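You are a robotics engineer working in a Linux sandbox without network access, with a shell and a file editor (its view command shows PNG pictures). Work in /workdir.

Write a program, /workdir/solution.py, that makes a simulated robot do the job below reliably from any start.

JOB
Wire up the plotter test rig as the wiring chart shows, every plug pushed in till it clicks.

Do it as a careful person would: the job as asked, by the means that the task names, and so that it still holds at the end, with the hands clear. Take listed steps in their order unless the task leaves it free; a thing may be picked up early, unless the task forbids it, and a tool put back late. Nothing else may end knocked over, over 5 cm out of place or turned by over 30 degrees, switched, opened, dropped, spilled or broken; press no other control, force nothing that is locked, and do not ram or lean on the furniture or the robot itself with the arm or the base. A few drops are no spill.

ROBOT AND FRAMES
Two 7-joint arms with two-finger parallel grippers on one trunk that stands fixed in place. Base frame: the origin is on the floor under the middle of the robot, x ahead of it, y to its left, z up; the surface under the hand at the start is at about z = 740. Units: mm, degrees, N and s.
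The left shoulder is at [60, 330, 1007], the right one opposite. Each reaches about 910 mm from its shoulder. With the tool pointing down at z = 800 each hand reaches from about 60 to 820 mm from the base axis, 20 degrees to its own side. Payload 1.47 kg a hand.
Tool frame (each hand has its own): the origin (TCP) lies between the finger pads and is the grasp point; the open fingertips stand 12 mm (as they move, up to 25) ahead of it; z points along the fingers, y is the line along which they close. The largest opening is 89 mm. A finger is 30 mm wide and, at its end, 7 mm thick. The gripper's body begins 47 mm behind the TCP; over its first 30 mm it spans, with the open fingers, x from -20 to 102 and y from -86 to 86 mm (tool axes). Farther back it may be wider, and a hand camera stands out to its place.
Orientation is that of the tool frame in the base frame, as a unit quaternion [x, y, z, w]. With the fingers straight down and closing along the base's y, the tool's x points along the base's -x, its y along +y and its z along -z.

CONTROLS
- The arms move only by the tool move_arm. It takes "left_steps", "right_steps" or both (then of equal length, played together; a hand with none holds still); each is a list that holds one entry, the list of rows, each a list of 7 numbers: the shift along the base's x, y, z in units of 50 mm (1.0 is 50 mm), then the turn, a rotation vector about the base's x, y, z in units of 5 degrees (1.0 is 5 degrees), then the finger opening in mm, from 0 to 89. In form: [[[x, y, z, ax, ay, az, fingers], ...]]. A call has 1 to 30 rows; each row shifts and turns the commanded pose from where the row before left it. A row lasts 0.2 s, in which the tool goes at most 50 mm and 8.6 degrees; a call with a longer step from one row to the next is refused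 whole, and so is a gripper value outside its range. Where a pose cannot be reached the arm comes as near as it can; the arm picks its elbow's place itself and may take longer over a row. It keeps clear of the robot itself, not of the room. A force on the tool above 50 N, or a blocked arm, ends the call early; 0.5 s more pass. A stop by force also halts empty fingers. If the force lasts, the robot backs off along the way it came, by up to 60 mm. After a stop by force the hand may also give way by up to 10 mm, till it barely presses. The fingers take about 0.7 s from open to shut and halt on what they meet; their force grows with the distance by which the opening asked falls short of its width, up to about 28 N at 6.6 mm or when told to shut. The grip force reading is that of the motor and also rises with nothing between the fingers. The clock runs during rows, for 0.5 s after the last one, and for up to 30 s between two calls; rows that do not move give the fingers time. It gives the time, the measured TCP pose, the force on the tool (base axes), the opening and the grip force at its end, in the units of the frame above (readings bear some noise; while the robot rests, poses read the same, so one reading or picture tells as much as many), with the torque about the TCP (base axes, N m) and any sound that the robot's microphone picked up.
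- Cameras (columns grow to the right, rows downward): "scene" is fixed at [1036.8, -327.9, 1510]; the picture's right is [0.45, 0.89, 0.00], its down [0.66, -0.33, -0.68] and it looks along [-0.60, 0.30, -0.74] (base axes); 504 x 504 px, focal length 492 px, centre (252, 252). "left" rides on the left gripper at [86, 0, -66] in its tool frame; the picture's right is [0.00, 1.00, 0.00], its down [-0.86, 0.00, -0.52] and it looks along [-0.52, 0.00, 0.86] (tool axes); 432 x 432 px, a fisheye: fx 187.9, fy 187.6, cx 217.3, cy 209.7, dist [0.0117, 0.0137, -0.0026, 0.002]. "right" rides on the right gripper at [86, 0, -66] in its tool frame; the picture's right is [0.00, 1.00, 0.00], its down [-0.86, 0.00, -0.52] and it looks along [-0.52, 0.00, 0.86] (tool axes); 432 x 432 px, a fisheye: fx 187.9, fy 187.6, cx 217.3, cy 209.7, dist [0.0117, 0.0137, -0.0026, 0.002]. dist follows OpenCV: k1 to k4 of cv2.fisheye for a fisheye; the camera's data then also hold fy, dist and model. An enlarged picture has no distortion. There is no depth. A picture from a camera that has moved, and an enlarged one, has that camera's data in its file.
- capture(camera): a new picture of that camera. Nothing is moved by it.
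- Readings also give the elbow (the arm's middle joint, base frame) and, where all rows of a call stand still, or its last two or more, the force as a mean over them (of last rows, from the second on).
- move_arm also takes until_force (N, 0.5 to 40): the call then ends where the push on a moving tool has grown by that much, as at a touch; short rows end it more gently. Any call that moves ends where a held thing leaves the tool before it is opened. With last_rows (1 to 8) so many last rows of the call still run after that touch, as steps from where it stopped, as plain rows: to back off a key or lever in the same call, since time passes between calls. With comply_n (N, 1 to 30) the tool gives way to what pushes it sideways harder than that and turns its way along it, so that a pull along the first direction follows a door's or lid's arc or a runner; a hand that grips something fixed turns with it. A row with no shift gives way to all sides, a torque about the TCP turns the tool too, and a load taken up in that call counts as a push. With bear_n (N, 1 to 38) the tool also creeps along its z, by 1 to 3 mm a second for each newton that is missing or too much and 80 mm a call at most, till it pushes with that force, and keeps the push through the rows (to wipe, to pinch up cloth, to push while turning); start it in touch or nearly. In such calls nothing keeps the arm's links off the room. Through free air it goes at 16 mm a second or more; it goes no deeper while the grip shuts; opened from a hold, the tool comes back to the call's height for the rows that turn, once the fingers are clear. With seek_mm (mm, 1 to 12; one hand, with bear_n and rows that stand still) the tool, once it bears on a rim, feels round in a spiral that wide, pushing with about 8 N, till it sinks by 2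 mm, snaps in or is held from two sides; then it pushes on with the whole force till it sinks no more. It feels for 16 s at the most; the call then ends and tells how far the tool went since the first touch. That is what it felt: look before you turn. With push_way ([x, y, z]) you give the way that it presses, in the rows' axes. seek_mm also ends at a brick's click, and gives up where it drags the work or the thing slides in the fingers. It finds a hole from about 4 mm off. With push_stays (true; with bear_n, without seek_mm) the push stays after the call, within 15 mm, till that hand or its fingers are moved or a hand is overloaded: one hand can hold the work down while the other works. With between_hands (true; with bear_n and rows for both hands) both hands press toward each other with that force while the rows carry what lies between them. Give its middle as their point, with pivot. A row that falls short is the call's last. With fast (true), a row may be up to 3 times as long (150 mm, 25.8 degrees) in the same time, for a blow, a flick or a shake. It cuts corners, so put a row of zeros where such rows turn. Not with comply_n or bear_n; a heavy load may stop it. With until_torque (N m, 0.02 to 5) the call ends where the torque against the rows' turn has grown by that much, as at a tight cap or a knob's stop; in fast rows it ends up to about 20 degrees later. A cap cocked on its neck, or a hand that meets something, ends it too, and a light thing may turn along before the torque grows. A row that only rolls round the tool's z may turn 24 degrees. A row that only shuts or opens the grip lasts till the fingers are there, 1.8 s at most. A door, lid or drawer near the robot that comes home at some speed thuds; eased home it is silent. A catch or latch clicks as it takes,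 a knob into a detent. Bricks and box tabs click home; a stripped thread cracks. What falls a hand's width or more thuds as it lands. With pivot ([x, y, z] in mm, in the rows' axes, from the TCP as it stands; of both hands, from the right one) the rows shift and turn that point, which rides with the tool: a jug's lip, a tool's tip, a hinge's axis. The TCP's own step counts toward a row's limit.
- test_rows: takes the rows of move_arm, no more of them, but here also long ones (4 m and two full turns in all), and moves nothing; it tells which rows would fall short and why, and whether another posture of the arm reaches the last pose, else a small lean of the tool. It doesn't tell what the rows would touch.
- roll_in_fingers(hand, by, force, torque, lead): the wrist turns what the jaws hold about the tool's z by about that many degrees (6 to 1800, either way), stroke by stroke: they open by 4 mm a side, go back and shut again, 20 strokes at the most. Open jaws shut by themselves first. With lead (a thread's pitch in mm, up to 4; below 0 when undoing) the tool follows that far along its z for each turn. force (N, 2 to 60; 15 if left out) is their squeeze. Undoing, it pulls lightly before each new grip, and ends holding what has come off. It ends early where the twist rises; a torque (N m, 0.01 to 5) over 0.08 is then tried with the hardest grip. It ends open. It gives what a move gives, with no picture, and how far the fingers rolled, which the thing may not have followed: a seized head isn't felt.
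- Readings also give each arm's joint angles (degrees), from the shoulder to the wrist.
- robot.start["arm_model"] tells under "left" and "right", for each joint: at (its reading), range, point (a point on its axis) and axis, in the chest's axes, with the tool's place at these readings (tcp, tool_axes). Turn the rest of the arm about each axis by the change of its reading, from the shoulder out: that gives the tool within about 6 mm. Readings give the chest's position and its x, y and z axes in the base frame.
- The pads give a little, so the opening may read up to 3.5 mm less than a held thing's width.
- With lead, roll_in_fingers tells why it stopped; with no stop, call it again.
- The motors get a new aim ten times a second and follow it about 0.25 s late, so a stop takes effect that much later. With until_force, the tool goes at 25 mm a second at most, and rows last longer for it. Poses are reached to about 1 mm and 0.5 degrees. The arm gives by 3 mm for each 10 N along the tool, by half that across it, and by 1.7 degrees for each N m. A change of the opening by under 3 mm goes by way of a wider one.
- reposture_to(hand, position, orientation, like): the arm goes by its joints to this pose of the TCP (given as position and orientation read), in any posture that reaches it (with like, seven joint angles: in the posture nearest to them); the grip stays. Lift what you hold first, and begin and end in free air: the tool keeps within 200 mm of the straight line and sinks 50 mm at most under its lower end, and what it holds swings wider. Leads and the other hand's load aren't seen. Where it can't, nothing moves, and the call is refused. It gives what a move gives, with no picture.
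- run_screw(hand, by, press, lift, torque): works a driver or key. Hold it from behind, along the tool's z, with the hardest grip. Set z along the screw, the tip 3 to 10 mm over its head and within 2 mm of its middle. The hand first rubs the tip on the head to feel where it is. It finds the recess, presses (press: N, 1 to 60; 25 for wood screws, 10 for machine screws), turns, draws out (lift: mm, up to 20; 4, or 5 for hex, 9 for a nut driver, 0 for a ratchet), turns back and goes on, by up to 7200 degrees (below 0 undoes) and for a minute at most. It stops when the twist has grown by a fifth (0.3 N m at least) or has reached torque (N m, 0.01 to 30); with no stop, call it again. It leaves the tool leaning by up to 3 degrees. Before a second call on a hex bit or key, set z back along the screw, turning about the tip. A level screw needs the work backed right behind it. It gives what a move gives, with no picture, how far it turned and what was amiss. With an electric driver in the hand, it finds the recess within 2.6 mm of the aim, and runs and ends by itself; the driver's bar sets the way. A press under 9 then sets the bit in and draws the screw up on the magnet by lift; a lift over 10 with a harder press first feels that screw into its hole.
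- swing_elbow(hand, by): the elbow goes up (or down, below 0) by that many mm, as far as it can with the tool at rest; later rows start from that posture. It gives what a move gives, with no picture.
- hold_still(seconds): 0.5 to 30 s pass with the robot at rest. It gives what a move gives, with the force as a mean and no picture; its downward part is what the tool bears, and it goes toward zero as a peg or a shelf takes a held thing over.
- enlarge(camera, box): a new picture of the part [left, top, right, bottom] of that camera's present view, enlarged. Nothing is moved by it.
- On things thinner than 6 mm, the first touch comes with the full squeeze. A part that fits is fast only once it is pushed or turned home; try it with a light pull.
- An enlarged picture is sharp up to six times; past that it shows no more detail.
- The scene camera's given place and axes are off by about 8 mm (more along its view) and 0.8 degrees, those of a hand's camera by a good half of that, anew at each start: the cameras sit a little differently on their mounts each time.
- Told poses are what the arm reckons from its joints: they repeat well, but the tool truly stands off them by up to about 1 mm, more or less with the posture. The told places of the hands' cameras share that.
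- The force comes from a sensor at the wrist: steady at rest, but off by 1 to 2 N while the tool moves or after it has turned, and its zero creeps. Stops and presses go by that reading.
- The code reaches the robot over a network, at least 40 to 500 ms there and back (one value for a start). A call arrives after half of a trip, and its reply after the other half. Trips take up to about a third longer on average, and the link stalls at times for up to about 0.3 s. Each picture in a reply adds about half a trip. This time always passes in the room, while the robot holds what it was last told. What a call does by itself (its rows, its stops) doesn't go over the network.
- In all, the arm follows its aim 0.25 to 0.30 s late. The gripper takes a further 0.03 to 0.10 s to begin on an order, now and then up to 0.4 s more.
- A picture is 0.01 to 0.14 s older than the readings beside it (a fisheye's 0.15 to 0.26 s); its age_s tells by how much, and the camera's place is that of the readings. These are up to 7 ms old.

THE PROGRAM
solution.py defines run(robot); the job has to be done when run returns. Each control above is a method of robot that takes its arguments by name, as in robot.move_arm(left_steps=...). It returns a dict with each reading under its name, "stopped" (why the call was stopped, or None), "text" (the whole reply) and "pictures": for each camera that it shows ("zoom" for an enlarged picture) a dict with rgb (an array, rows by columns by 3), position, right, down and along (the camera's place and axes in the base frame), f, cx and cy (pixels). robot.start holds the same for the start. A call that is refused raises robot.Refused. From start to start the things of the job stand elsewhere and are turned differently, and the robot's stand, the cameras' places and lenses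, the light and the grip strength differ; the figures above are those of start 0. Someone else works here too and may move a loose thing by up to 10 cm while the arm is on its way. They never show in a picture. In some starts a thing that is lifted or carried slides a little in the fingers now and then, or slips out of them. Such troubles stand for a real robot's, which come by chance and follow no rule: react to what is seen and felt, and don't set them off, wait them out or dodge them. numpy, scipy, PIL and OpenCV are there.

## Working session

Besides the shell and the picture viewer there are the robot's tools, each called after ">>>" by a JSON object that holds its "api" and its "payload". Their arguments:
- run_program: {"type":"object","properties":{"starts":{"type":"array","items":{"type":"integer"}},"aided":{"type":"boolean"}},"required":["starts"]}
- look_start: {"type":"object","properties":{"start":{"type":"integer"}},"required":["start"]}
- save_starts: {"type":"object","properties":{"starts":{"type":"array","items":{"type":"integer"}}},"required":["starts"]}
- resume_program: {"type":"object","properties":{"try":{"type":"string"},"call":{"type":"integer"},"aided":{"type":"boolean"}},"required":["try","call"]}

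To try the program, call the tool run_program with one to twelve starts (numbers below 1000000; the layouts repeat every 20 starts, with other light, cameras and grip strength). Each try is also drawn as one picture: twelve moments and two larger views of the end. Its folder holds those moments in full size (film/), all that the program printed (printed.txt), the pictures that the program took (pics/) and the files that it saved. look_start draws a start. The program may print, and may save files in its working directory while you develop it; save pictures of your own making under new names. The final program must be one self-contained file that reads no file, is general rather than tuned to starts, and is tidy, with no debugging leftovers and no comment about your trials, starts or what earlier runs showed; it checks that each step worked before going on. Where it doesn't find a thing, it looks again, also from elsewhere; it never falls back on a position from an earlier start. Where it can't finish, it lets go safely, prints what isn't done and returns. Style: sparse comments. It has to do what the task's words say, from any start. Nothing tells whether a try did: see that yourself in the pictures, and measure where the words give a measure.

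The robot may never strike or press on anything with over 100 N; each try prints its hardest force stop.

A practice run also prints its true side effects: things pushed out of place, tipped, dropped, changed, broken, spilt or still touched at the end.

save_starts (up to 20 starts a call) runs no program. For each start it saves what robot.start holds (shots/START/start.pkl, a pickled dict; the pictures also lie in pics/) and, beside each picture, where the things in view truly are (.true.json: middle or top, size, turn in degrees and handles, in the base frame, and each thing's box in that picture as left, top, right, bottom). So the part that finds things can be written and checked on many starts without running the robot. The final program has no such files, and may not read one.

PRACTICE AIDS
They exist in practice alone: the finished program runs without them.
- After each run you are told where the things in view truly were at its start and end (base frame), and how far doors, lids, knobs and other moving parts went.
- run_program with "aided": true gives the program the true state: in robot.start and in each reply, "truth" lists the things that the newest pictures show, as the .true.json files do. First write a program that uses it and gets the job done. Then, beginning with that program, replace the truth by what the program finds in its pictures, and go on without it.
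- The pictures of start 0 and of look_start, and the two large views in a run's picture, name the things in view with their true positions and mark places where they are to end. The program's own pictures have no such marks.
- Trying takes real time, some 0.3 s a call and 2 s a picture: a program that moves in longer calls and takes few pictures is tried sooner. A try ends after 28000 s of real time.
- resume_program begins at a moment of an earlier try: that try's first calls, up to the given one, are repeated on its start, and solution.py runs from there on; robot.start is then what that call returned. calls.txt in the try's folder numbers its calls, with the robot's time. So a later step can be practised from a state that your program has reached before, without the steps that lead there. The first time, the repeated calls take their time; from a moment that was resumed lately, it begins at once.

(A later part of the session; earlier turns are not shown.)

>>> {"api": "run_program", "payload": {"starts": [310,311,312,313,314,315,316,317,318,319]}}

```text
start 310: the program ran to its end; ended at 587 s after 478 calls; force stops 0; side effects: none; picture: runs/048_start310/film.png
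truly, at the start (base frame, mm): yellow lead middle [606.0, -91.0, 744.0]; yellow plug middle [577.0, 36.0, 746.0], turned 1.0 degrees; yellow plug middle [643.0, 32.0, 746.0], turned -3.0 degrees; blue lead middle [350.0, -63.0, 743.0]; blue plug middle [340.0, 67.0, 746.0], turned -10.0 degrees; blue plug middle [404.0, 54.0, 746.0], turned -11.0 degrees; red lead middle [700.0, -127.0, 744.0]; red plug middle [743.0, -13.0, 746.0], turned -39.0 degrees; red plug middle [803.0, -39.0, 746.0], turned -35.0 degrees; green lead middle [428.0, -64.0, 744.0]; green plug middle [457.0, 61.0, 746.0], turned -25.0 degrees; green plug middle [516.0, 32.0, 746.0], turned -27.0 degrees; wiring chart middle [559.0, 292.0, 873.0], turned 1.0 degrees
truly, at the end (base frame, mm): yellow lead middle [448.0, -22.0, 759.0]; yellow plug middle [400.0, 101.0, 779.0], turned 0.0 degrees; yellow plug middle [485.0, 101.0, 778.0], turned 0.0 degrees; blue lead middle [651.0, -9.0, 757.0]; blue plug middle [525.0, 101.0, 778.0], turned 1.0 degrees; blue plug middle [779.0, 101.0, 778.0], turned -2.0 degrees; red lead middle [437.0, -9.0, 758.0]; red plug middle [310.0, 101.0, 778.0], turned 1.0 degrees; red plug middle [565.0, 101.0, 778.0], turned 0.0 degrees; green lead middle [645.0, -21.0, 758.0]; green plug middle [605.0, 101.0, 778.0], turned -1.0 degrees; green plug middle [690.0, 101.0, 778.0], turned -1.0 degrees; wiring chart middle [559.0, 292.0, 873.0], turned 1.0 degrees
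truly, parts that move: hand granulator crank turns from 0 (shut) to 360 (open) degrees: 0 at the start, 0 to 0 on the way, 0 at the end

start 311: the program ran to its end; ended at 595 s after 448 calls; force stops 0; side effects: none; picture: runs/048_start311/film.png
truly, at the start (base frame, mm): yellow lead middle [589.0, -196.0, 743.0]; yellow plug middle [593.0, -76.0, 746.0], turned -20.0 degrees; yellow plug middle [661.0, -78.0, 746.0], turned -22.0 degrees; blue lead middle [393.0, -141.0, 743.0]; blue plug middle [333.0, -25.0, 746.0], turned 13.0 degrees; blue plug middle [398.0, -11.0, 746.0], turned 12.0 degrees; red lead middle [725.0, -111.0, 743.0]; red plug middle [659.0, 7.0, 746.0], turned 2.0 degrees; red plug middle [725.0, 9.0, 746.0], turned 2.0 degrees; green lead middle [499.0, -167.0, 744.0]; green plug middle [467.0, -33.0, 746.0], turned 1.0 degrees; green plug middle [533.0, -50.0, 746.0], turned 2.0 degrees; wiring chart middle [537.0, 240.0, 873.0], turned 0.0 degrees; contour slice middle [987.0, -169.0, 745.0], turned 0.0 degrees; contour slice middle [943.0, -84.0, 745.0], turned 180.0 degrees
truly, at the end (base frame, mm): yellow lead middle [449.0, -72.0, 760.0]; yellow plug middle [400.0, 51.0, 779.0], turned 0.0 degrees; yellow plug middle [485.0, 51.0, 778.0], turned 0.0 degrees; blue lead middle [652.0, -59.0, 757.0]; blue plug middle [525.0, 51.0, 778.0], turned 1.0 degrees; blue plug middle [780.0, 51.0, 778.0], turned -1.0 degrees; red lead middle [449.0, -58.0, 759.0]; red plug middle [310.0, 51.0, 779.0], turned 1.0 degrees; red plug middle [565.0, 51.0, 778.0], turned -1.0 degrees; green lead middle [641.0, -72.0, 758.0]; green plug middle [605.0, 50.0, 778.0], turned 0.0 degrees; green plug middle [689.0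, 51.0, 779.0], turned -2.0 degrees; wiring chart middle [537.0, 240.0, 873.0], turned 0.0 degrees

start 312: the program ran to its end; ended at 612 s after 481 calls; force stops 0; side effects: none; picture: runs/048_start312/film.png
truly, at the start (base frame, mm): yellow lead middle [730.0, -47.0, 743.0]; yellow plug middle [672.0, 56.0, 746.0], turned 30.0 degrees; yellow plug middle [729.0, 89.0, 746.0], turned 30.0 degrees; blue lead middle [386.0, -67.0, 743.0]; blue plug middle [380.0, 62.0, 746.0], turned -12.0 degrees; blue plug middle [445.0, 49.0, 746.0], turned -12.0 degrees; red lead middle [809.0, -136.0, 743.0]; red plug middle [784.0, -9.0, 746.0], turned -3.0 degrees; red plug middle [850.0, -13.0, 746.0], turned -3.0 degrees; green lead middle [538.0, -125.0, 743.0]; green plug middle [510.0, 1.0, 746.0], turned -2.0 degrees; green plug middle [576.0, -1.0, 746.0], turned -2.0 degrees; wiring chart middle [566.0, 287.0, 873.0], turned 0.0 degrees
truly, at the end (base frame, mm): yellow lead middle [468.0, -18.0, 759.0]; yellow plug middle [450.0, 101.0, 779.0], turned -1.0 degrees; yellow plug middle [535.0, 101.0, 779.0], turned 0.0 degrees; blue lead middle [702.0, -9.0, 757.0]; blue plug middle [575.0, 101.0, 778.0], turned 1.0 degrees; blue plug middle [829.0, 101.0, 778.0], turned -2.0 degrees; red lead middle [488.0, -9.0, 758.0]; red plug middle [360.0, 101.0, 778.0], turned 1.0 degrees; red plug middle [615.0, 101.0, 778.0], turned -1.0 degrees; green lead middle [697.0, -22.0, 758.0]; green plug middle [655.0, 101.0, 778.0], turned 0.0 degrees; green plug middle [740.0, 101.0, 778.0], turned -1.0 degrees; wiring chart middle [566.0, 287.0, 873.0], turned 0.0 degrees

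start 313: the program ran to its end; ended at 666 s after 522 calls; force stops 0; side effects: none; picture: runs/048_start313/film.png
truly, at the start (base frame, mm): yellow lead middle [672.0, -90.0, 743.0]; yellow plug middle [626.0, 31.0, 746.0], turned 6.0 degrees; yellow plug middle [692.0, 38.0, 746.0], turned 6.0 degrees; blue lead middle [421.0, -82.0, 743.0]; blue plug middle [391.0, 43.0, 746.0], turned -1.0 degrees; blue plug middle [457.0, 42.0, 746.0], turned -1.0 degrees; red lead middle [846.0, -99.0, 743.0]; red plug middle [794.0, 19.0, 746.0], turned 9.0 degrees; red plug middle [859.0, 30.0, 746.0], turned 9.0 degrees; green lead middle [555.0, -129.0, 743.0]; green plug middle [486.0, -19.0, 746.0], turned 17.0 degrees; green plug middle [549.0, 0.0, 746.0], turned 17.0 degrees; wiring chart middle [595.0, 292.0, 873.0], turned 0.0 degrees
truly, at the end (base frame, mm): yellow lead middle [497.0, -22.0, 760.0]; yellow plug middle [450.0, 101.0, 779.0], turned 0.0 degrees; yellow plug middle [535.0, 101.0, 779.0], turned 0.0 degrees; blue lead middle [702.0, -9.0, 757.0]; blue plug middle [575.0, 101.0, 778.0], turned 1.0 degrees; blue plug middle [829.0, 101.0, 778.0], turned -2.0 degrees; red lead middle [487.0, -9.0, 759.0]; red plug middle [360.0, 101.0, 779.0], turned 1.0 degrees; red plug middle [615.0, 101.0, 778.0], turned -1.0 degrees; green lead middle [700.0, -21.0, 758.0]; green plug middle [655.0, 101.0, 779.0], turned 0.0 degrees; green plug middle [740.0, 101.0, 778.0], turned 0.0 degrees; wiring chart middle [595.0, 292.0, 873.0], turned 0.0 degrees

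start 314: the program ran to its end; ended at 682 s after 435 calls; force stops 0; side effects: none; picture: runs/048_start314/film.png
truly, at the start (base frame, mm): yellow lead middle [578.0, -155.0, 744.0]; yellow plug middle [557.0, -23.0, 747.0], turned -4.0 degrees; yellow plug middle [632.0, -39.0, 747.0], turned -8.0 degrees; blue lead middle [389.0, -93.0, 744.0]; blue plug middle [308.0, 13.0, 747.0], turned 27.0 degrees; blue plug middle [369.0, 30.0, 747.0], turned 24.0 degrees; red lead middle [605.0, -70.0, 743.0]; red plug middle [627.0, 57.0, 746.0], turned -22.0 degrees; red plug middle [688.0, 31.0, 746.0], turned -23.0 degrees; green lead middle [402.0, -46.0, 744.0]; green plug middle [429.0, 80.0, 746.0], turned -26.0 degrees; green plug middle [489.0, 51.0, 746.0], turned -27.0 degrees; wiring chart middle [546.0, 291.0, 873.0], turned 0.0 degrees
truly, at the end (base frame, mm): yellow lead middle [446.0, -22.0, 761.0]; yellow plug middle [400.0, 101.0, 779.0], turned 0.0 degrees; yellow plug middle [485.0, 101.0, 778.0], turned 0.0 degrees; blue lead middle [652.0, -9.0, 757.0]; blue plug middle [525.0, 101.0, 778.0], turned 1.0 degrees; blue plug middle [780.0, 101.0, 778.0], turned -1.0 degrees; red lead middle [436.0, -9.0, 759.0]; red plug middle [310.0, 101.0, 779.0], turned 0.0 degrees; red plug middle [565.0, 101.0, 778.0], turned -1.0 degrees; green lead middle [643.0, -22.0, 759.0]; green plug middle [605.0, 101.0, 778.0], turned 0.0 degrees; green plug middle [690.0, 101.0, 778.0], turned 0.0 degrees; wiring chart middle [546.0, 291.0, 873.0], turned 0.0 degrees
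truly, parts that move: hand granulator crank turns from 0 (shut) to 360 (open) degrees: 0 at the start, 0 to 0 on the way, 0 at the end

start 315: the program ran to its end; ended at 512 s after 428 calls; force stops 0; side effects: none; picture: runs/048_start315/film.png
truly, at the start (base frame, mm): yellow lead middle [603.0, -88.0, 743.0]; yellow plug middle [585.0, 40.0, 746.0], turned -7.0 degrees; yellow plug middle [651.0, 32.0, 746.0], turned -7.0 degrees; blue lead middle [367.0, -185.0, 742.0]; blue plug middle [318.0, -65.0, 746.0], turned 7.0 degrees; blue plug middle [384.0, -57.0, 746.0], turned 7.0 degrees; red lead middle [704.0, -164.0, 743.0]; red plug middle [700.0, -35.0, 746.0], turned -13.0 degrees; red plug middle [764.0, -49.0, 746.0], turned -13.0 degrees; green lead middle [393.0, -66.0, 744.0]; green plug middle [363.0, 59.0, 746.0], turned 1.0 degrees; green plug middle [429.0, 60.0, 746.0], turned 0.0 degrees; wiring chart middle [467.0, 301.0, 873.0], turned 1.0 degrees
truly, at the end (base frame, mm): yellow lead middle [448.0, -22.0, 760.0]; yellow plug middle [400.0, 101.0, 779.0], turned 0.0 degrees; yellow plug middle [485.0, 101.0, 779.0], turned 0.0 degrees; blue lead middle [654.0, -9.0, 758.0]; blue plug middle [526.0, 101.0, 779.0], turned 1.0 degrees; blue plug middle [779.0, 101.0, 778.0], turned -2.0 degrees; red lead middle [438.0, -9.0, 759.0]; red plug middle [310.0, 101.0, 779.0], turned 1.0 degrees; red plug middle [565.0, 101.0, 778.0], turned -1.0 degrees; green lead middle [644.0, -22.0, 759.0]; green plug middle [605.0, 101.0, 778.0], turned 0.0 degrees; green plug middle [690.0, 101.0, 778.0], turned -1.0 degrees; wiring chart middle [467.0, 301.0, 873.0], turned 1.0 degrees
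truly, parts that move: hand granulator crank turns from 0 (shut) to 360 (open) degrees: 0 at the start, 0 to 0 on the way, 0 at the end

start 316: the program ran to its end; ended at 662 s after 547 calls; force stops 0; side effects: none; picture: runs/048_start316/film.png
truly, at the start (base frame, mm): yellow lead middle [658.0, -76.0, 743.0]; yellow plug middle [644.0, 53.0, 746.0], turned -9.0 degrees; yellow plug middle [709.0, 43.0, 746.0], turned -9.0 degrees; blue lead middle [351.0, -79.0, 743.0]; blue plug middle [341.0, 50.0, 746.0], turned -10.0 degrees; blue plug middle [406.0, 39.0, 746.0], turned -10.0 degrees; red lead middle [832.0, -143.0, 743.0]; red plug middle [783.0, -23.0, 746.0], turned 8.0 degrees; red plug middle [848.0, -15.0, 746.0], turned 8.0 degrees; green lead middle [561.0, -139.0, 743.0]; green plug middle [513.0, -19.0, 746.0], turned 7.0 degrees; green plug middle [578.0, -11.0, 746.0], turned 7.0 degrees; wiring chart middle [604.0, 291.0, 873.0], turned -1.0 degrees
truly, at the end (base frame, mm): yellow lead middle [496.0, -21.0, 759.0]; yellow plug middle [450.0, 101.0, 779.0], turned 0.0 degrees; yellow plug middle [535.0, 101.0, 778.0], turned 0.0 degrees; blue lead middle [702.0, -9.0, 757.0]; blue plug middle [576.0, 101.0, 778.0], turned 1.0 degrees; blue plug middle [829.0, 101.0, 778.0], turned -2.0 degrees; red lead middle [489.0, -8.0, 757.0]; red plug middle [360.0, 101.0, 779.0], turned 0.0 degrees; red plug middle [615.0, 101.0, 778.0], turned -1.0 degrees; green lead middle [693.0, -22.0, 759.0]; green plug middle [655.0, 101.0, 779.0], turned 0.0 degrees; green plug middle [740.0, 101.0, 779.0], turned -2.0 degrees; wiring chart middle [604.0, 291.0, 873.0], turned -1.0 degrees
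Trying again: the plug has slid too far in the fingers.

start 317: the program ran to its end; ended at 632 s after 477 calls; force stops 0; side effects: none; picture: runs/048_start317/film.png
truly, at the start (base frame, mm): yellow lead middle [491.0, -211.0, 743.0]; yellow plug middle [475.0, -82.0, 747.0], turned -8.0 degrees; yellow plug middle [540.0, -91.0, 746.0], turned -8.0 degrees; blue lead middle [369.0, -164.0, 744.0]; blue plug middle [329.0, -27.0, 746.0], turned 4.0 degrees; blue plug middle [388.0, -53.0, 747.0], turned 13.0 degrees; red lead middle [759.0, -130.0, 743.0]; red plug middle [707.0, -11.0, 746.0], turned 9.0 degrees; red plug middle [772.0, -1.0, 746.0], turned 9.0 degrees; green lead middle [468.0, -102.0, 743.0]; green plug middle [469.0, 25.0, 746.0], turned -15.0 degrees; green plug middle [534.0, 11.0, 746.0], turned -16.0 degrees; wiring chart middle [536.0, 235.0, 873.0], turned 0.0 degrees
truly, at the end (base frame, mm): yellow lead middle [448.0, -72.0, 759.0]; yellow plug middle [400.0, 51.0, 779.0], turned -1.0 degrees; yellow plug middle [485.0, 51.0, 778.0], turned 0.0 degrees; blue lead middle [652.0, -59.0, 757.0]; blue plug middle [525.0, 51.0, 779.0], turned 1.0 degrees; blue plug middle [779.0, 51.0, 778.0], turned -3.0 degrees; red lead middle [436.0, -59.0, 759.0]; red plug middle [310.0, 51.0, 779.0], turned 1.0 degrees; red plug middle [564.0, 51.0, 778.0], turned -1.0 degrees; green lead middle [648.0, -72.0, 759.0]; green plug middle [605.0, 51.0, 779.0], turned 0.0 degrees; green plug middle [689.0, 51.0, 778.0], turned -2.0 degrees; wiring chart middle [536.0, 235.0, 873.0], turned 0.0 degrees
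truly, parts that move: hand granulator crank turns from 0 (shut) to 360 (open) degrees: 0 at the start, 0 to 0 on the way, 0 at the end

start 318: the program ran to its end; ended at 748 s after 507 calls; force stops 0; side effects: none; picture: runs/048_start318/film.png
truly, at the start (base frame, mm): yellow lead middle [733.0, -60.0, 743.0]; yellow plug middle [648.0, 38.0, 746.0], turned 25.0 degrees; yellow plug middle [707.0, 66.0, 746.0], turned 26.0 degrees; blue lead middle [466.0, -127.0, 744.0]; blue plug middle [377.0, -33.0, 746.0], turned 30.0 degrees; blue plug middle [435.0, -1.0, 746.0], turned 28.0 degrees; red lead middle [734.0, -139.0, 745.0]; red plug middle [777.0, -16.0, 747.0], turned -36.0 degrees; red plug middle [832.0, -55.0, 747.0], turned -34.0 degrees; green lead middle [560.0, -131.0, 743.0]; green plug middle [528.0, -8.0, 746.0], turned 0.0 degrees; green plug middle [594.0, -3.0, 746.0], turned -1.0 degrees; wiring chart middle [585.0, 286.0, 873.0], turned 0.0 degrees
truly, at the end (base frame, mm): yellow lead middle [497.0, -22.0, 760.0]; yellow plug middle [450.0, 101.0, 779.0], turned 0.0 degrees; yellow plug middle [535.0, 101.0, 779.0], turned 0.0 degrees; blue lead middle [704.0, -9.0, 757.0]; blue plug middle [576.0, 101.0, 778.0], turned 2.0 degrees; blue plug middle [830.0, 101.0, 778.0], turned -2.0 degrees; red lead middle [487.0, -10.0, 759.0]; red plug middle [360.0, 101.0, 779.0], turned 1.0 degrees; red plug middle [614.0, 101.0, 779.0], turned -2.0 degrees; green lead middle [695.0, -22.0, 759.0]; green plug middle [655.0, 101.0, 779.0], turned 0.0 degrees; green plug middle [740.0, 101.0, 778.0], turned -1.0 degrees; wiring chart middle [585.0, 286.0, 873.0], turned 0.0 degrees

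start 319: the program ran to its end; ended at 631 s after 428 calls; force stops 0; side effects: none; picture: runs/048_start319/film.png
truly, at the start (base frame, mm): yellow lead middle [689.0, -64.0, 743.0]; yellow plug middle [622.0, 36.0, 746.0], turned 32.0 degrees; yellow plug middle [678.0, 71.0, 746.0], turned 32.0 degrees; blue lead middle [348.0, -90.0, 743.0]; blue plug middle [282.0, 22.0, 746.0], turned 16.0 degrees; blue plug middle [345.0, 40.0, 746.0], turned 16.0 degrees; red lead middle [774.0, -155.0, 743.0]; red plug middle [746.0, -28.0, 746.0], turned -2.0 degrees; red plug middle [812.0, -31.0, 746.0], turned -2.0 degrees; green lead middle [476.0, -133.0, 743.0]; green plug middle [452.0, -5.0, 746.0], turned -4.0 degrees; green plug middle [518.0, -10.0, 746.0], turned -4.0 degrees; wiring chart middle [545.0, 292.0, 873.0], turned 0.0 degrees
truly, at the end (base frame, mm): yellow lead middle [424.0, -20.0, 759.0]; yellow plug middle [400.0, 101.0, 778.0], turned 0.0 degrees; yellow plug middle [485.0, 101.0, 779.0], turned 0.0 degrees; blue lead middle [654.0, -9.0, 757.0]; blue plug middle [525.0, 101.0, 778.0], turned 1.0 degrees; blue plug middle [780.0, 101.0, 778.0], turned 0.0 degrees; red lead middle [438.0, -9.0, 759.0]; red plug middle [311.0, 101.0, 779.0], turned 1.0 degrees; red plug middle [564.0, 101.0, 778.0], turned -2.0 degrees; green lead middle [647.0, -22.0, 759.0]; green plug middle [605.0, 101.0, 778.0], turned 0.0 degrees; green plug middle [690.0, 101.0, 779.0], turned -1.0 degrees; wiring chart middle [545.0, 292.0, 873.0], turned 0.0 degrees
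```

View /workdir/runs/048_start316/film.png

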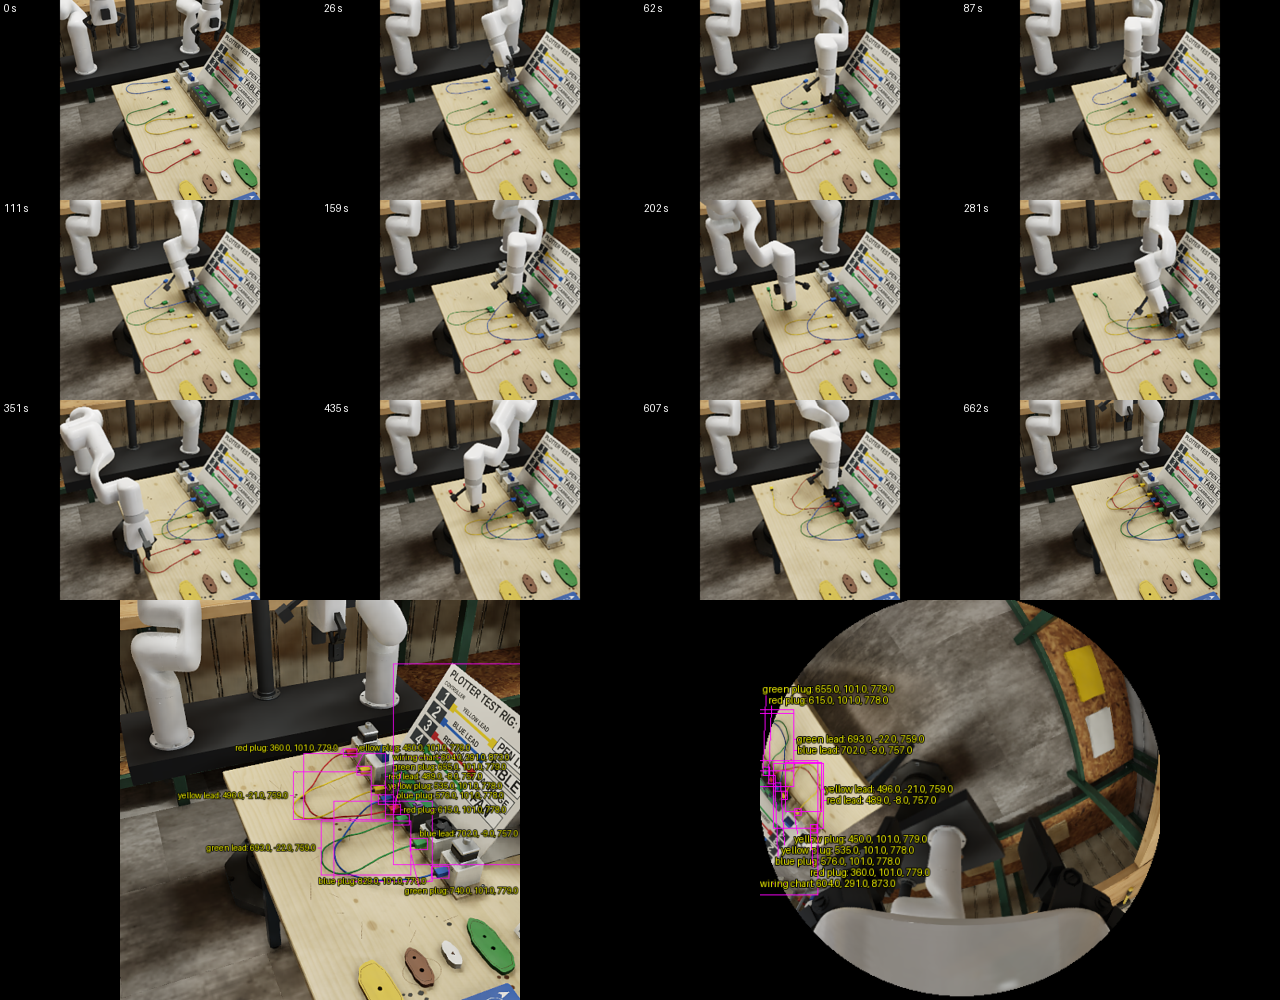

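>>> {"api": "run_program", "payload": {"starts": [320,321,322,323,324,325,326,327,328,329]}}

```text
start 320: the program ran to its end; ended at 901 s after 769 calls; force stops 0; side effects: rig red lead a on the floor; rig red lead b on the floor; picture: runs/049_start320/film.png
truly, at the start (base frame, mm): yellow lead middle [631.0, -58.0, 743.0]; yellow plug middle [556.0, 48.0, 746.0], turned 20.0 degrees; yellow plug middle [618.0, 71.0, 746.0], turned 20.0 degrees; blue lead middle [438.0, -178.0, 742.0]; blue plug middle [396.0, -56.0, 746.0], turned 5.0 degrees; blue plug middle [462.0, -51.0, 746.0], turned 5.0 degrees; red lead middle [753.0, -175.0, 743.0]; red plug middle [729.0, -47.0, 746.0], turned -4.0 degrees; red plug middle [795.0, -52.0, 746.0], turned -4.0 degrees; green lead middle [424.0, -61.0, 744.0]; green plug middle [431.0, 69.0, 746.0], turned -22.0 degrees; green plug middle [492.0, 44.0, 746.0], turned -22.0 degrees; wiring chart middle [547.0, 295.0, 873.0], turned 1.0 degrees
truly, at the end (base frame, mm): yellow lead middle [448.0, -22.0, 760.0]; yellow plug middle [400.0, 101.0, 779.0], turned 0.0 degrees; yellow plug middle [485.0, 101.0, 778.0], turned 0.0 degrees; blue lead middle [654.0, -9.0, 758.0]; blue plug middle [525.0, 101.0, 779.0], turned 1.0 degrees; blue plug middle [780.0, 101.0, 778.0], turned -2.0 degrees; red lead middle [511.0, -284.0, 5.0]; red plug middle [586.0, -125.0, 6.0], turned 174.0 degrees; red plug middle [324.0, -338.0, 6.0], turned -60.0 degrees; green lead middle [653.0, -21.0, 759.0]; green plug middle [605.0, 101.0, 779.0], turned 0.0 degrees; green plug middle [690.0, 101.0, 778.0], turned -1.0 degrees; wiring chart middle [547.0, 295.0, 873.0], turned 1.0 degrees
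truly, parts that move: hand granulator crank turns from 0 (shut) to 360 (open) degrees: 0 at the start, 0 to 0 on the way, 0 at the end
Trying again: the red lead cannot be gripped where it lies.
Trying again: the red lead cannot be gripped where it lies.
Trying again: the red lead cannot be gripped where it lies.
Trying again: the red lead cannot be gripped where it lies.
Trying again: the red lead cannot be gripped where it lies.
Trying again: the red lead cannot be gripped where it lies.
Trying again: the red lead cannot be gripped where it lies.
Trying again: the red lead cannot be gripped where it lies.
Trying again: the red lead cannot be gripped where it lies.
Trying again: the red lead cannot be gripped where it lies.
Trying again: the red lead cannot be gripped where it lies.
Trying again: the red lead cannot be gripped where it lies.
Trying again: the red lead cannot be gripped where it lies.
Trying again: the red lead cannot be gripped where it lies.
Trying again: the red lead cannot be gripped where it lies.
Trying again: the red lead cannot be gripped where it lies.
Trying again: the red lead cannot be gripped where it lies.
Trying again: the red lead cannot be gripped where it lies.
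Trying again: the red lead cannot be gripped where it lies.
Not fully plugged in: red

start 321: the program ran to its end; ended at 561 s after 479 calls; force stops 0; side effects: none; picture: runs/049_start321/film.png
truly, at the start (base frame, mm): yellow lead middle [554.0, -69.0, 743.0]; yellow plug middle [552.0, 61.0, 746.0], turned -13.0 degrees; yellow plug middle [616.0, 46.0, 746.0], turned -13.0 degrees; blue lead middle [292.0, -105.0, 744.0]; blue plug middle [262.0, 21.0, 746.0], turned -1.0 degrees; blue plug middle [327.0, 20.0, 746.0], turned -2.0 degrees; red lead middle [748.0, -53.0, 743.0]; red plug middle [671.0, 51.0, 746.0], turned 22.0 degrees; red plug middle [732.0, 76.0, 746.0], turned 22.0 degrees; green lead middle [369.0, -87.0, 743.0]; green plug middle [393.0, 40.0, 746.0], turned -26.0 degrees; green plug middle [453.0, 12.0, 746.0], turned -26.0 degrees; wiring chart middle [474.0, 294.0, 873.0], turned -1.0 degrees
truly, at the end (base frame, mm): yellow lead middle [448.0, -22.0, 759.0]; yellow plug middle [400.0, 101.0, 779.0], turned 0.0 degrees; yellow plug middle [485.0, 101.0, 778.0], turned 0.0 degrees; blue lead middle [652.0, -9.0, 757.0]; blue plug middle [525.0, 101.0, 778.0], turned 1.0 degrees; blue plug middle [779.0, 101.0, 778.0], turned -2.0 degrees; red lead middle [438.0, -9.0, 758.0]; red plug middle [310.0, 101.0, 779.0], turned 0.0 degrees; red plug middle [564.0, 101.0, 778.0], turned -1.0 degrees; green lead middle [648.0, -22.0, 759.0]; green plug middle [605.0, 101.0, 778.0], turned 0.0 degrees; green plug middle [690.0, 101.0, 778.0], turned 0.0 degrees; wiring chart middle [474.0, 294.0, 873.0], turned -1.0 degrees
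truly, parts that move: hand granulator crank turns from 0 (shut) to 360 (open) degrees: 0 at the start, 0 to 0 on the way, 0 at the end

start 322: the program ran to its end; ended at 754 s after 841 calls; force stops 0; side effects: rig green lead a on the floor; rig green lead b on the floor; picture: runs/049_start322/film.png
truly, at the start (base frame, mm): yellow lead middle [548.0, -58.0, 743.0]; yellow plug middle [576.0, 69.0, 746.0], turned -26.0 degrees; yellow plug middle [634.0, 38.0, 746.0], turned -26.0 degrees; blue lead middle [357.0, -50.0, 743.0]; blue plug middle [334.0, 77.0, 746.0], turned -4.0 degrees; blue plug middle [399.0, 72.0, 746.0], turned -4.0 degrees; red lead middle [708.0, -98.0, 743.0]; red plug middle [693.0, 31.0, 746.0], turned -8.0 degrees; red plug middle [759.0, 21.0, 746.0], turned -8.0 degrees; green lead middle [507.0, -61.0, 745.0]; green plug middle [458.0, 52.0, 746.0], turned 9.0 degrees; green plug middle [514.0, 72.0, 747.0], turned 9.0 degrees; wiring chart middle [506.0, 297.0, 873.0], turned 0.0 degrees
truly, at the end (base frame, mm): yellow lead middle [447.0, -22.0, 758.0]; yellow plug middle [400.0, 101.0, 778.0], turned 0.0 degrees; yellow plug middle [485.0, 101.0, 778.0], turned -1.0 degrees; blue lead middle [651.0, -9.0, 757.0]; blue plug middle [525.0, 101.0, 778.0], turned 1.0 degrees; blue plug middle [779.0, 101.0, 778.0], turned -2.0 degrees; red lead middle [437.0, -9.0, 759.0]; red plug middle [310.0, 101.0, 779.0], turned 1.0 degrees; red plug middle [565.0, 101.0, 778.0], turned -1.0 degrees; green lead middle [134.0, -238.0, 34.0]; green plug middle [80.0, -366.0, 6.0], turned -19.0 degrees; green plug middle [169.0, -347.0, 6.0], turned -7.0 degrees; wiring chart middle [506.0, 297.0, 873.0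], turned 0.0 degrees
Trying again: the green lead cannot be gripped where it lies.
Trying again: the green lead cannot be gripped where it lies.
Trying again: the green lead cannot be gripped where it lies.
Trying again: the green lead cannot be gripped where it lies.
Trying again: the green lead cannot be gripped where it lies.
Trying again: the green lead cannot be gripped where it lies.
Trying again: the green lead cannot be gripped where it lies.
Trying again: the green lead cannot be gripped where it lies.
Trying again: the green lead cannot be gripped where it lies.
Trying again: the green lead cannot be gripped where it lies.
Trying again: the green lead cannot be gripped where it lies.
Trying again: the green lead cannot be gripped where it lies.
Trying again: the green lead cannot be gripped where it lies.
Trying again: the green lead cannot be gripped where it lies.
Trying again: the green lead cannot be gripped where it lies.
Trying again: the green lead cannot be gripped where it lies.
Trying again: the green lead cannot be gripped where it lies.
Trying again: the green lead cannot be gripped where it lies.
Trying again: the green lead cannot be gripped where it lies.
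Not fully plugged in: green

start 323: the program ran to its end; ended at 582 s after 473 calls; force stops 0; side effects: none; picture: runs/049_start323/film.png
truly, at the start (base frame, mm): yellow lead middle [567.0, -76.0, 743.0]; yellow plug middle [547.0, 52.0, 746.0], turned -6.0 degrees; yellow plug middle [613.0, 45.0, 746.0], turned -6.0 degrees; blue lead middle [353.0, -108.0, 743.0]; blue plug middle [334.0, 20.0, 746.0], turned -6.0 degrees; blue plug middle [399.0, 13.0, 746.0], turned -6.0 degrees; red lead middle [730.0, -55.0, 743.0]; red plug middle [679.0, 64.0, 746.0], turned 9.0 degrees; red plug middle [744.0, 74.0, 746.0], turned 9.0 degrees; green lead middle [456.0, -48.0, 743.0]; green plug middle [404.0, 76.0, 746.0], turned -3.0 degrees; green plug middle [470.0, 72.0, 746.0], turned -3.0 degrees; wiring chart middle [527.0, 291.0, 873.0], turned -1.0 degrees; contour slice middle [987.0, -119.0, 745.0], turned 0.0 degrees
truly, at the end (base frame, mm): yellow lead middle [448.0, -22.0, 760.0]; yellow plug middle [400.0, 101.0, 779.0], turned 0.0 degrees; yellow plug middle [485.0, 101.0, 778.0], turned 0.0 degrees; blue lead middle [652.0, -9.0, 757.0]; blue plug middle [525.0, 101.0, 778.0], turned 1.0 degrees; blue plug middle [780.0, 101.0, 778.0], turned -1.0 degrees; red lead middle [439.0, -9.0, 759.0]; red plug middle [310.0, 101.0, 779.0], turned 1.0 degrees; red plug middle [565.0, 101.0, 778.0], turned 0.0 degrees; green lead middle [668.0, -19.0, 758.0]; green plug middle [605.0, 101.0, 778.0], turned -1.0 degrees; green plug middle [690.0, 101.0, 778.0], turned -1.0 degrees; wiring chart middle [527.0, 291.0, 873.0], turned -1.0 degrees
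truly, parts that move: hand granulator crank turns from 0 (shut) to 360 (open) degrees: 0 at the start, 0 to 0 on the way, 0 at the end

start 324: the program ran to its end; ended at 564 s after 465 calls; force stops 0; side effects: none; picture: runs/049_start324/film.png
truly, at the start (base frame, mm): yellow lead middle [666.0, -185.0, 744.0]; yellow plug middle [576.0, -94.0, 747.0], turned 28.0 degrees; yellow plug middle [632.0, -59.0, 747.0], turned 30.0 degrees; blue lead middle [286.0, -174.0, 743.0]; blue plug middle [320.0, -49.0, 746.0], turned -30.0 degrees; blue plug middle [377.0, -82.0, 746.0], turned -30.0 degrees; red lead middle [662.0, -160.0, 744.0]; red plug middle [714.0, -41.0, 746.0], turned -39.0 degrees; red plug middle [767.0, -84.0, 746.0], turned -38.0 degrees; green lead middle [402.0, -136.0, 743.0]; green plug middle [437.0, -9.0, 746.0], turned -36.0 degrees; green plug middle [491.0, -48.0, 746.0], turned -36.0 degrees; wiring chart middle [530.0, 245.0, 873.0], turned 1.0 degrees
truly, at the end (base frame, mm): yellow lead middle [449.0, -72.0, 760.0]; yellow plug middle [400.0, 51.0, 779.0], turned -1.0 degrees; yellow plug middle [485.0, 51.0, 779.0], turned 0.0 degrees; blue lead middle [651.0, -59.0, 757.0]; blue plug middle [525.0, 51.0, 778.0], turned 1.0 degrees; blue plug middle [779.0, 51.0, 778.0], turned -3.0 degrees; red lead middle [437.0, -59.0, 759.0]; red plug middle [310.0, 51.0, 778.0], turned 1.0 degrees; red plug middle [565.0, 51.0, 778.0], turned -1.0 degrees; green lead middle [658.0, -71.0, 759.0]; green plug middle [605.0, 51.0, 778.0], turned 0.0 degrees; green plug middle [690.0, 51.0, 778.0], turned -1.0 degrees; wiring chart middle [530.0, 245.0, 873.0], turned 1.0 degrees
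truly, parts that move: hand granulator crank turns from 0 (shut) to 360 (open) degrees: 0 at the start, 0 to 0 on the way, 0 at the end

start 325: the program ran to its end; ended at 667 s after 452 calls; force stops 0; side effects: none; picture: runs/049_start325/film.png
truly, at the start (base frame, mm): yellow lead middle [690.0, -86.0, 743.0]; yellow plug middle [665.0, 41.0, 746.0], turned -4.0 degrees; yellow plug middle [730.0, 37.0, 746.0], turned -4.0 degrees; blue lead middle [291.0, -48.0, 742.0]; blue plug middle [314.0, 80.0, 746.0], turned -25.0 degrees; blue plug middle [374.0, 52.0, 746.0], turned -25.0 degrees; red lead middle [832.0, -87.0, 743.0]; red plug middle [812.0, 41.0, 746.0], turned -6.0 degrees; red plug middle [877.0, 35.0, 746.0], turned -6.0 degrees; green lead middle [465.0, -109.0, 743.0]; green plug middle [485.0, 19.0, 746.0], turned -24.0 degrees; green plug middle [546.0, -7.0, 746.0], turned -24.0 degrees; wiring chart middle [636.0, 289.0, 873.0], turned 1.0 degrees
truly, at the end (base frame, mm): yellow lead middle [497.0, -22.0, 760.0]; yellow plug middle [450.0, 101.0, 779.0], turned 0.0 degrees; yellow plug middle [535.0, 101.0, 779.0], turned 0.0 degrees; blue lead middle [700.0, -9.0, 757.0]; blue plug middle [575.0, 101.0, 778.0], turned 1.0 degrees; blue plug middle [829.0, 101.0, 778.0], turned -2.0 degrees; red lead middle [487.0, -9.0, 759.0]; red plug middle [360.0, 101.0, 779.0], turned 1.0 degrees; red plug middle [615.0, 101.0, 778.0], turned -1.0 degrees; green lead middle [692.0, -21.0, 758.0]; green plug middle [655.0, 101.0, 778.0], turned 0.0 degrees; green plug middle [740.0, 101.0, 778.0], turned -2.0 degrees

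start 326: the program ran to its end; ended at 709 s after 480 calls; force stops 0; side effects: none; picture: runs/049_start326/film.png
truly, at the start (base frame, mm): yellow lead middle [609.0, -113.0, 743.0]; yellow plug middle [605.0, 17.0, 746.0], turned -5.0 degrees; yellow plug middle [661.0, 2.0, 746.0], turned -9.0 degrees; blue lead middle [332.0, -105.0, 744.0]; blue plug middle [351.0, 25.0, 746.0], turned -19.0 degrees; blue plug middle [409.0, -5.0, 746.0], turned -22.0 degrees; red lead middle [723.0, -138.0, 743.0]; red plug middle [757.0, -15.0, 746.0], turned -25.0 degrees; red plug middle [814.0, -44.0, 746.0], turned -34.0 degrees; green lead middle [432.0, -98.0, 744.0]; green plug middle [459.0, 19.0, 746.0], turned -31.0 degrees; green plug middle [523.0, 6.0, 746.0], turned -26.0 degrees; wiring chart middle [559.0, 288.0, 873.0], turned 1.0 degrees
truly, at the end (base frame, mm): yellow lead middle [498.0, -22.0, 759.0]; yellow plug middle [450.0, 101.0, 779.0], turned 0.0 degrees; yellow plug middle [535.0, 101.0, 778.0], turned 0.0 degrees; blue lead middle [702.0, -9.0, 757.0]; blue plug middle [575.0, 101.0, 778.0], turned 1.0 degrees; blue plug middle [829.0, 101.0, 778.0], turned -1.0 degrees; red lead middle [487.0, -9.0, 759.0]; red plug middle [360.0, 101.0, 779.0], turned 1.0 degrees; red plug middle [615.0, 101.0, 778.0], turned -1.0 degrees; green lead middle [697.0, -21.0, 758.0]; green plug middle [655.0, 101.0, 778.0], turned 0.0 degrees; green plug middle [740.0, 102.0, 778.0], turned 0.0 degrees; wiring chart middle [559.0, 288.0, 873.0], turned 1.0 degrees

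start 327: the program ran to its end; ended at 640 s after 462 calls; force stops 0; side effects: none; picture: runs/049_start327/film.png
truly, at the start (base frame, mm): yellow lead middle [724.0, -92.0, 743.0]; yellow plug middle [643.0, 9.0, 746.0], turned 24.0 degrees; yellow plug middle [704.0, 36.0, 746.0], turned 24.0 degrees; blue lead middle [427.0, -97.0, 743.0]; blue plug middle [357.0, 12.0, 746.0], turned 18.0 degrees; blue plug middle [420.0, 32.0, 746.0], turned 18.0 degrees; red lead middle [826.0, -36.0, 743.0]; red plug middle [794.0, 89.0, 746.0], turned -1.0 degrees; red plug middle [860.0, 89.0, 746.0], turned -1.0 degrees; green lead middle [535.0, -149.0, 743.0]; green plug middle [507.0, -23.0, 746.0], turned -2.0 degrees; green plug middle [573.0, -25.0, 746.0], turned -2.0 degrees; wiring chart middle [611.0, 296.0, 873.0], turned 0.0 degrees
truly, at the end (base frame, mm): yellow lead middle [498.0, -22.0, 759.0]; yellow plug middle [450.0, 101.0, 779.0], turned 0.0 degrees; yellow plug middle [535.0, 101.0, 778.0], turned 0.0 degrees; blue lead middle [703.0, -9.0, 757.0]; blue plug middle [575.0, 101.0, 778.0], turned 1.0 degrees; blue plug middle [830.0, 101.0, 778.0], turned 0.0 degrees; red lead middle [488.0, -9.0, 759.0]; red plug middle [360.0, 101.0, 779.0], turned 0.0 degrees; red plug middle [615.0, 101.0, 778.0], turned -1.0 degrees; green lead middle [694.0, -22.0, 758.0]; green plug middle [655.0, 101.0, 778.0], turned 0.0 degrees; green plug middle [739.0, 101.0, 778.0], turned -2.0 degrees; wiring chart middle [611.0, 296.0, 873.0], turned 0.0 degrees

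start 328: the program ran to its end; ended at 671 s after 532 calls; force stops 0; side effects: none; picture: runs/049_start328/film.png
truly, at the start (base frame, mm): yellow lead middle [684.0, -98.0, 743.0]; yellow plug middle [656.0, 28.0, 746.0], turned -2.0 degrees; yellow plug middle [722.0, 26.0, 746.0], turned -2.0 degrees; blue lead middle [490.0, -223.0, 739.0]; blue plug middle [453.0, -100.0, 746.0], turned 2.0 degrees; blue plug middle [519.0, -97.0, 746.0], turned 2.0 degrees; red lead middle [771.0, -46.0, 743.0]; red plug middle [753.0, 88.0, 746.0], turned -20.0 degrees; red plug middle [815.0, 65.0, 746.0], turned -20.0 degrees; green lead middle [496.0, -37.0, 746.0]; green plug middle [500.0, 81.0, 746.0], turned -20.0 degrees; green plug middle [562.0, 58.0, 746.0], turned -20.0 degrees; wiring chart middle [613.0, 291.0, 873.0], turned 0.0 degrees
truly, at the end (base frame, mm): yellow lead middle [498.0, -22.0, 759.0]; yellow plug middle [450.0, 101.0, 779.0], turned 0.0 degrees; yellow plug middle [535.0, 101.0, 778.0], turned 0.0 degrees; blue lead middle [705.0, -8.0, 757.0]; blue plug middle [576.0, 101.0, 778.0], turned 1.0 degrees; blue plug middle [829.0, 101.0, 778.0], turned -3.0 degrees; red lead middle [497.0, -8.0, 759.0]; red plug middle [360.0, 101.0, 779.0], turned 0.0 degrees; red plug middle [615.0, 101.0, 778.0], turned -1.0 degrees; green lead middle [697.0, -12.0, 759.0]; green plug middle [655.0, 101.0, 778.0], turned 0.0 degrees; green plug middle [739.0, 101.0, 778.0], turned -2.0 degrees; wiring chart middle [613.0, 291.0, 873.0], turned 0.0 degrees

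start 329: the program ran to its end; ended at 1242 s after 800 calls; force stops 0; side effects: none; picture: runs/049_start329/film.png
truly, at the start (base frame, mm): yellow lead middle [752.0, 11.0, 744.0]; yellow plug middle [654.0, 95.0, 746.0], turned 35.0 degrees; yellow plug middle [708.0, 133.0, 746.0], turned 35.0 degrees; blue lead middle [407.0, -89.0, 742.0]; blue plug middle [376.0, 37.0, 746.0], turned -1.0 degrees; blue plug middle [442.0, 36.0, 746.0], turned -1.0 degrees; red lead middle [773.0, -35.0, 744.0]; red plug middle [799.0, 93.0, 747.0], turned -26.0 degrees; red plug middle [858.0, 62.0, 746.0], turned -27.0 degrees; green lead middle [532.0, -19.0, 743.0]; green plug middle [539.0, 110.0, 746.0], turned -18.0 degrees; green plug middle [602.0, 90.0, 746.0], turned -18.0 degrees; wiring chart middle [593.0, 393.0, 873.0], turned 1.0 degrees
truly, at the end (base frame, mm): yellow lead middle [488.0, 79.0, 756.0]; yellow plug middle [450.0, 201.0, 778.0], turned 0.0 degrees; yellow plug middle [535.0, 201.0, 778.0], turned 0.0 degrees; blue lead middle [703.0, 91.0, 757.0]; blue plug middle [575.0, 201.0, 778.0], turned 1.0 degrees; blue plug middle [829.0, 201.0, 778.0], turned -2.0 degrees; red lead middle [489.0, 90.0, 761.0]; red plug middle [360.0, 201.0, 778.0], turned 0.0 degrees; red plug middle [615.0, 201.0, 778.0], turned 0.0 degrees; green lead middle [699.0, 78.0, 762.0]; green plug middle [655.0, 201.0, 778.0], turned 0.0 degrees; green plug middle [740.0, 201.0, 778.0], turned -1.0 degrees
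```

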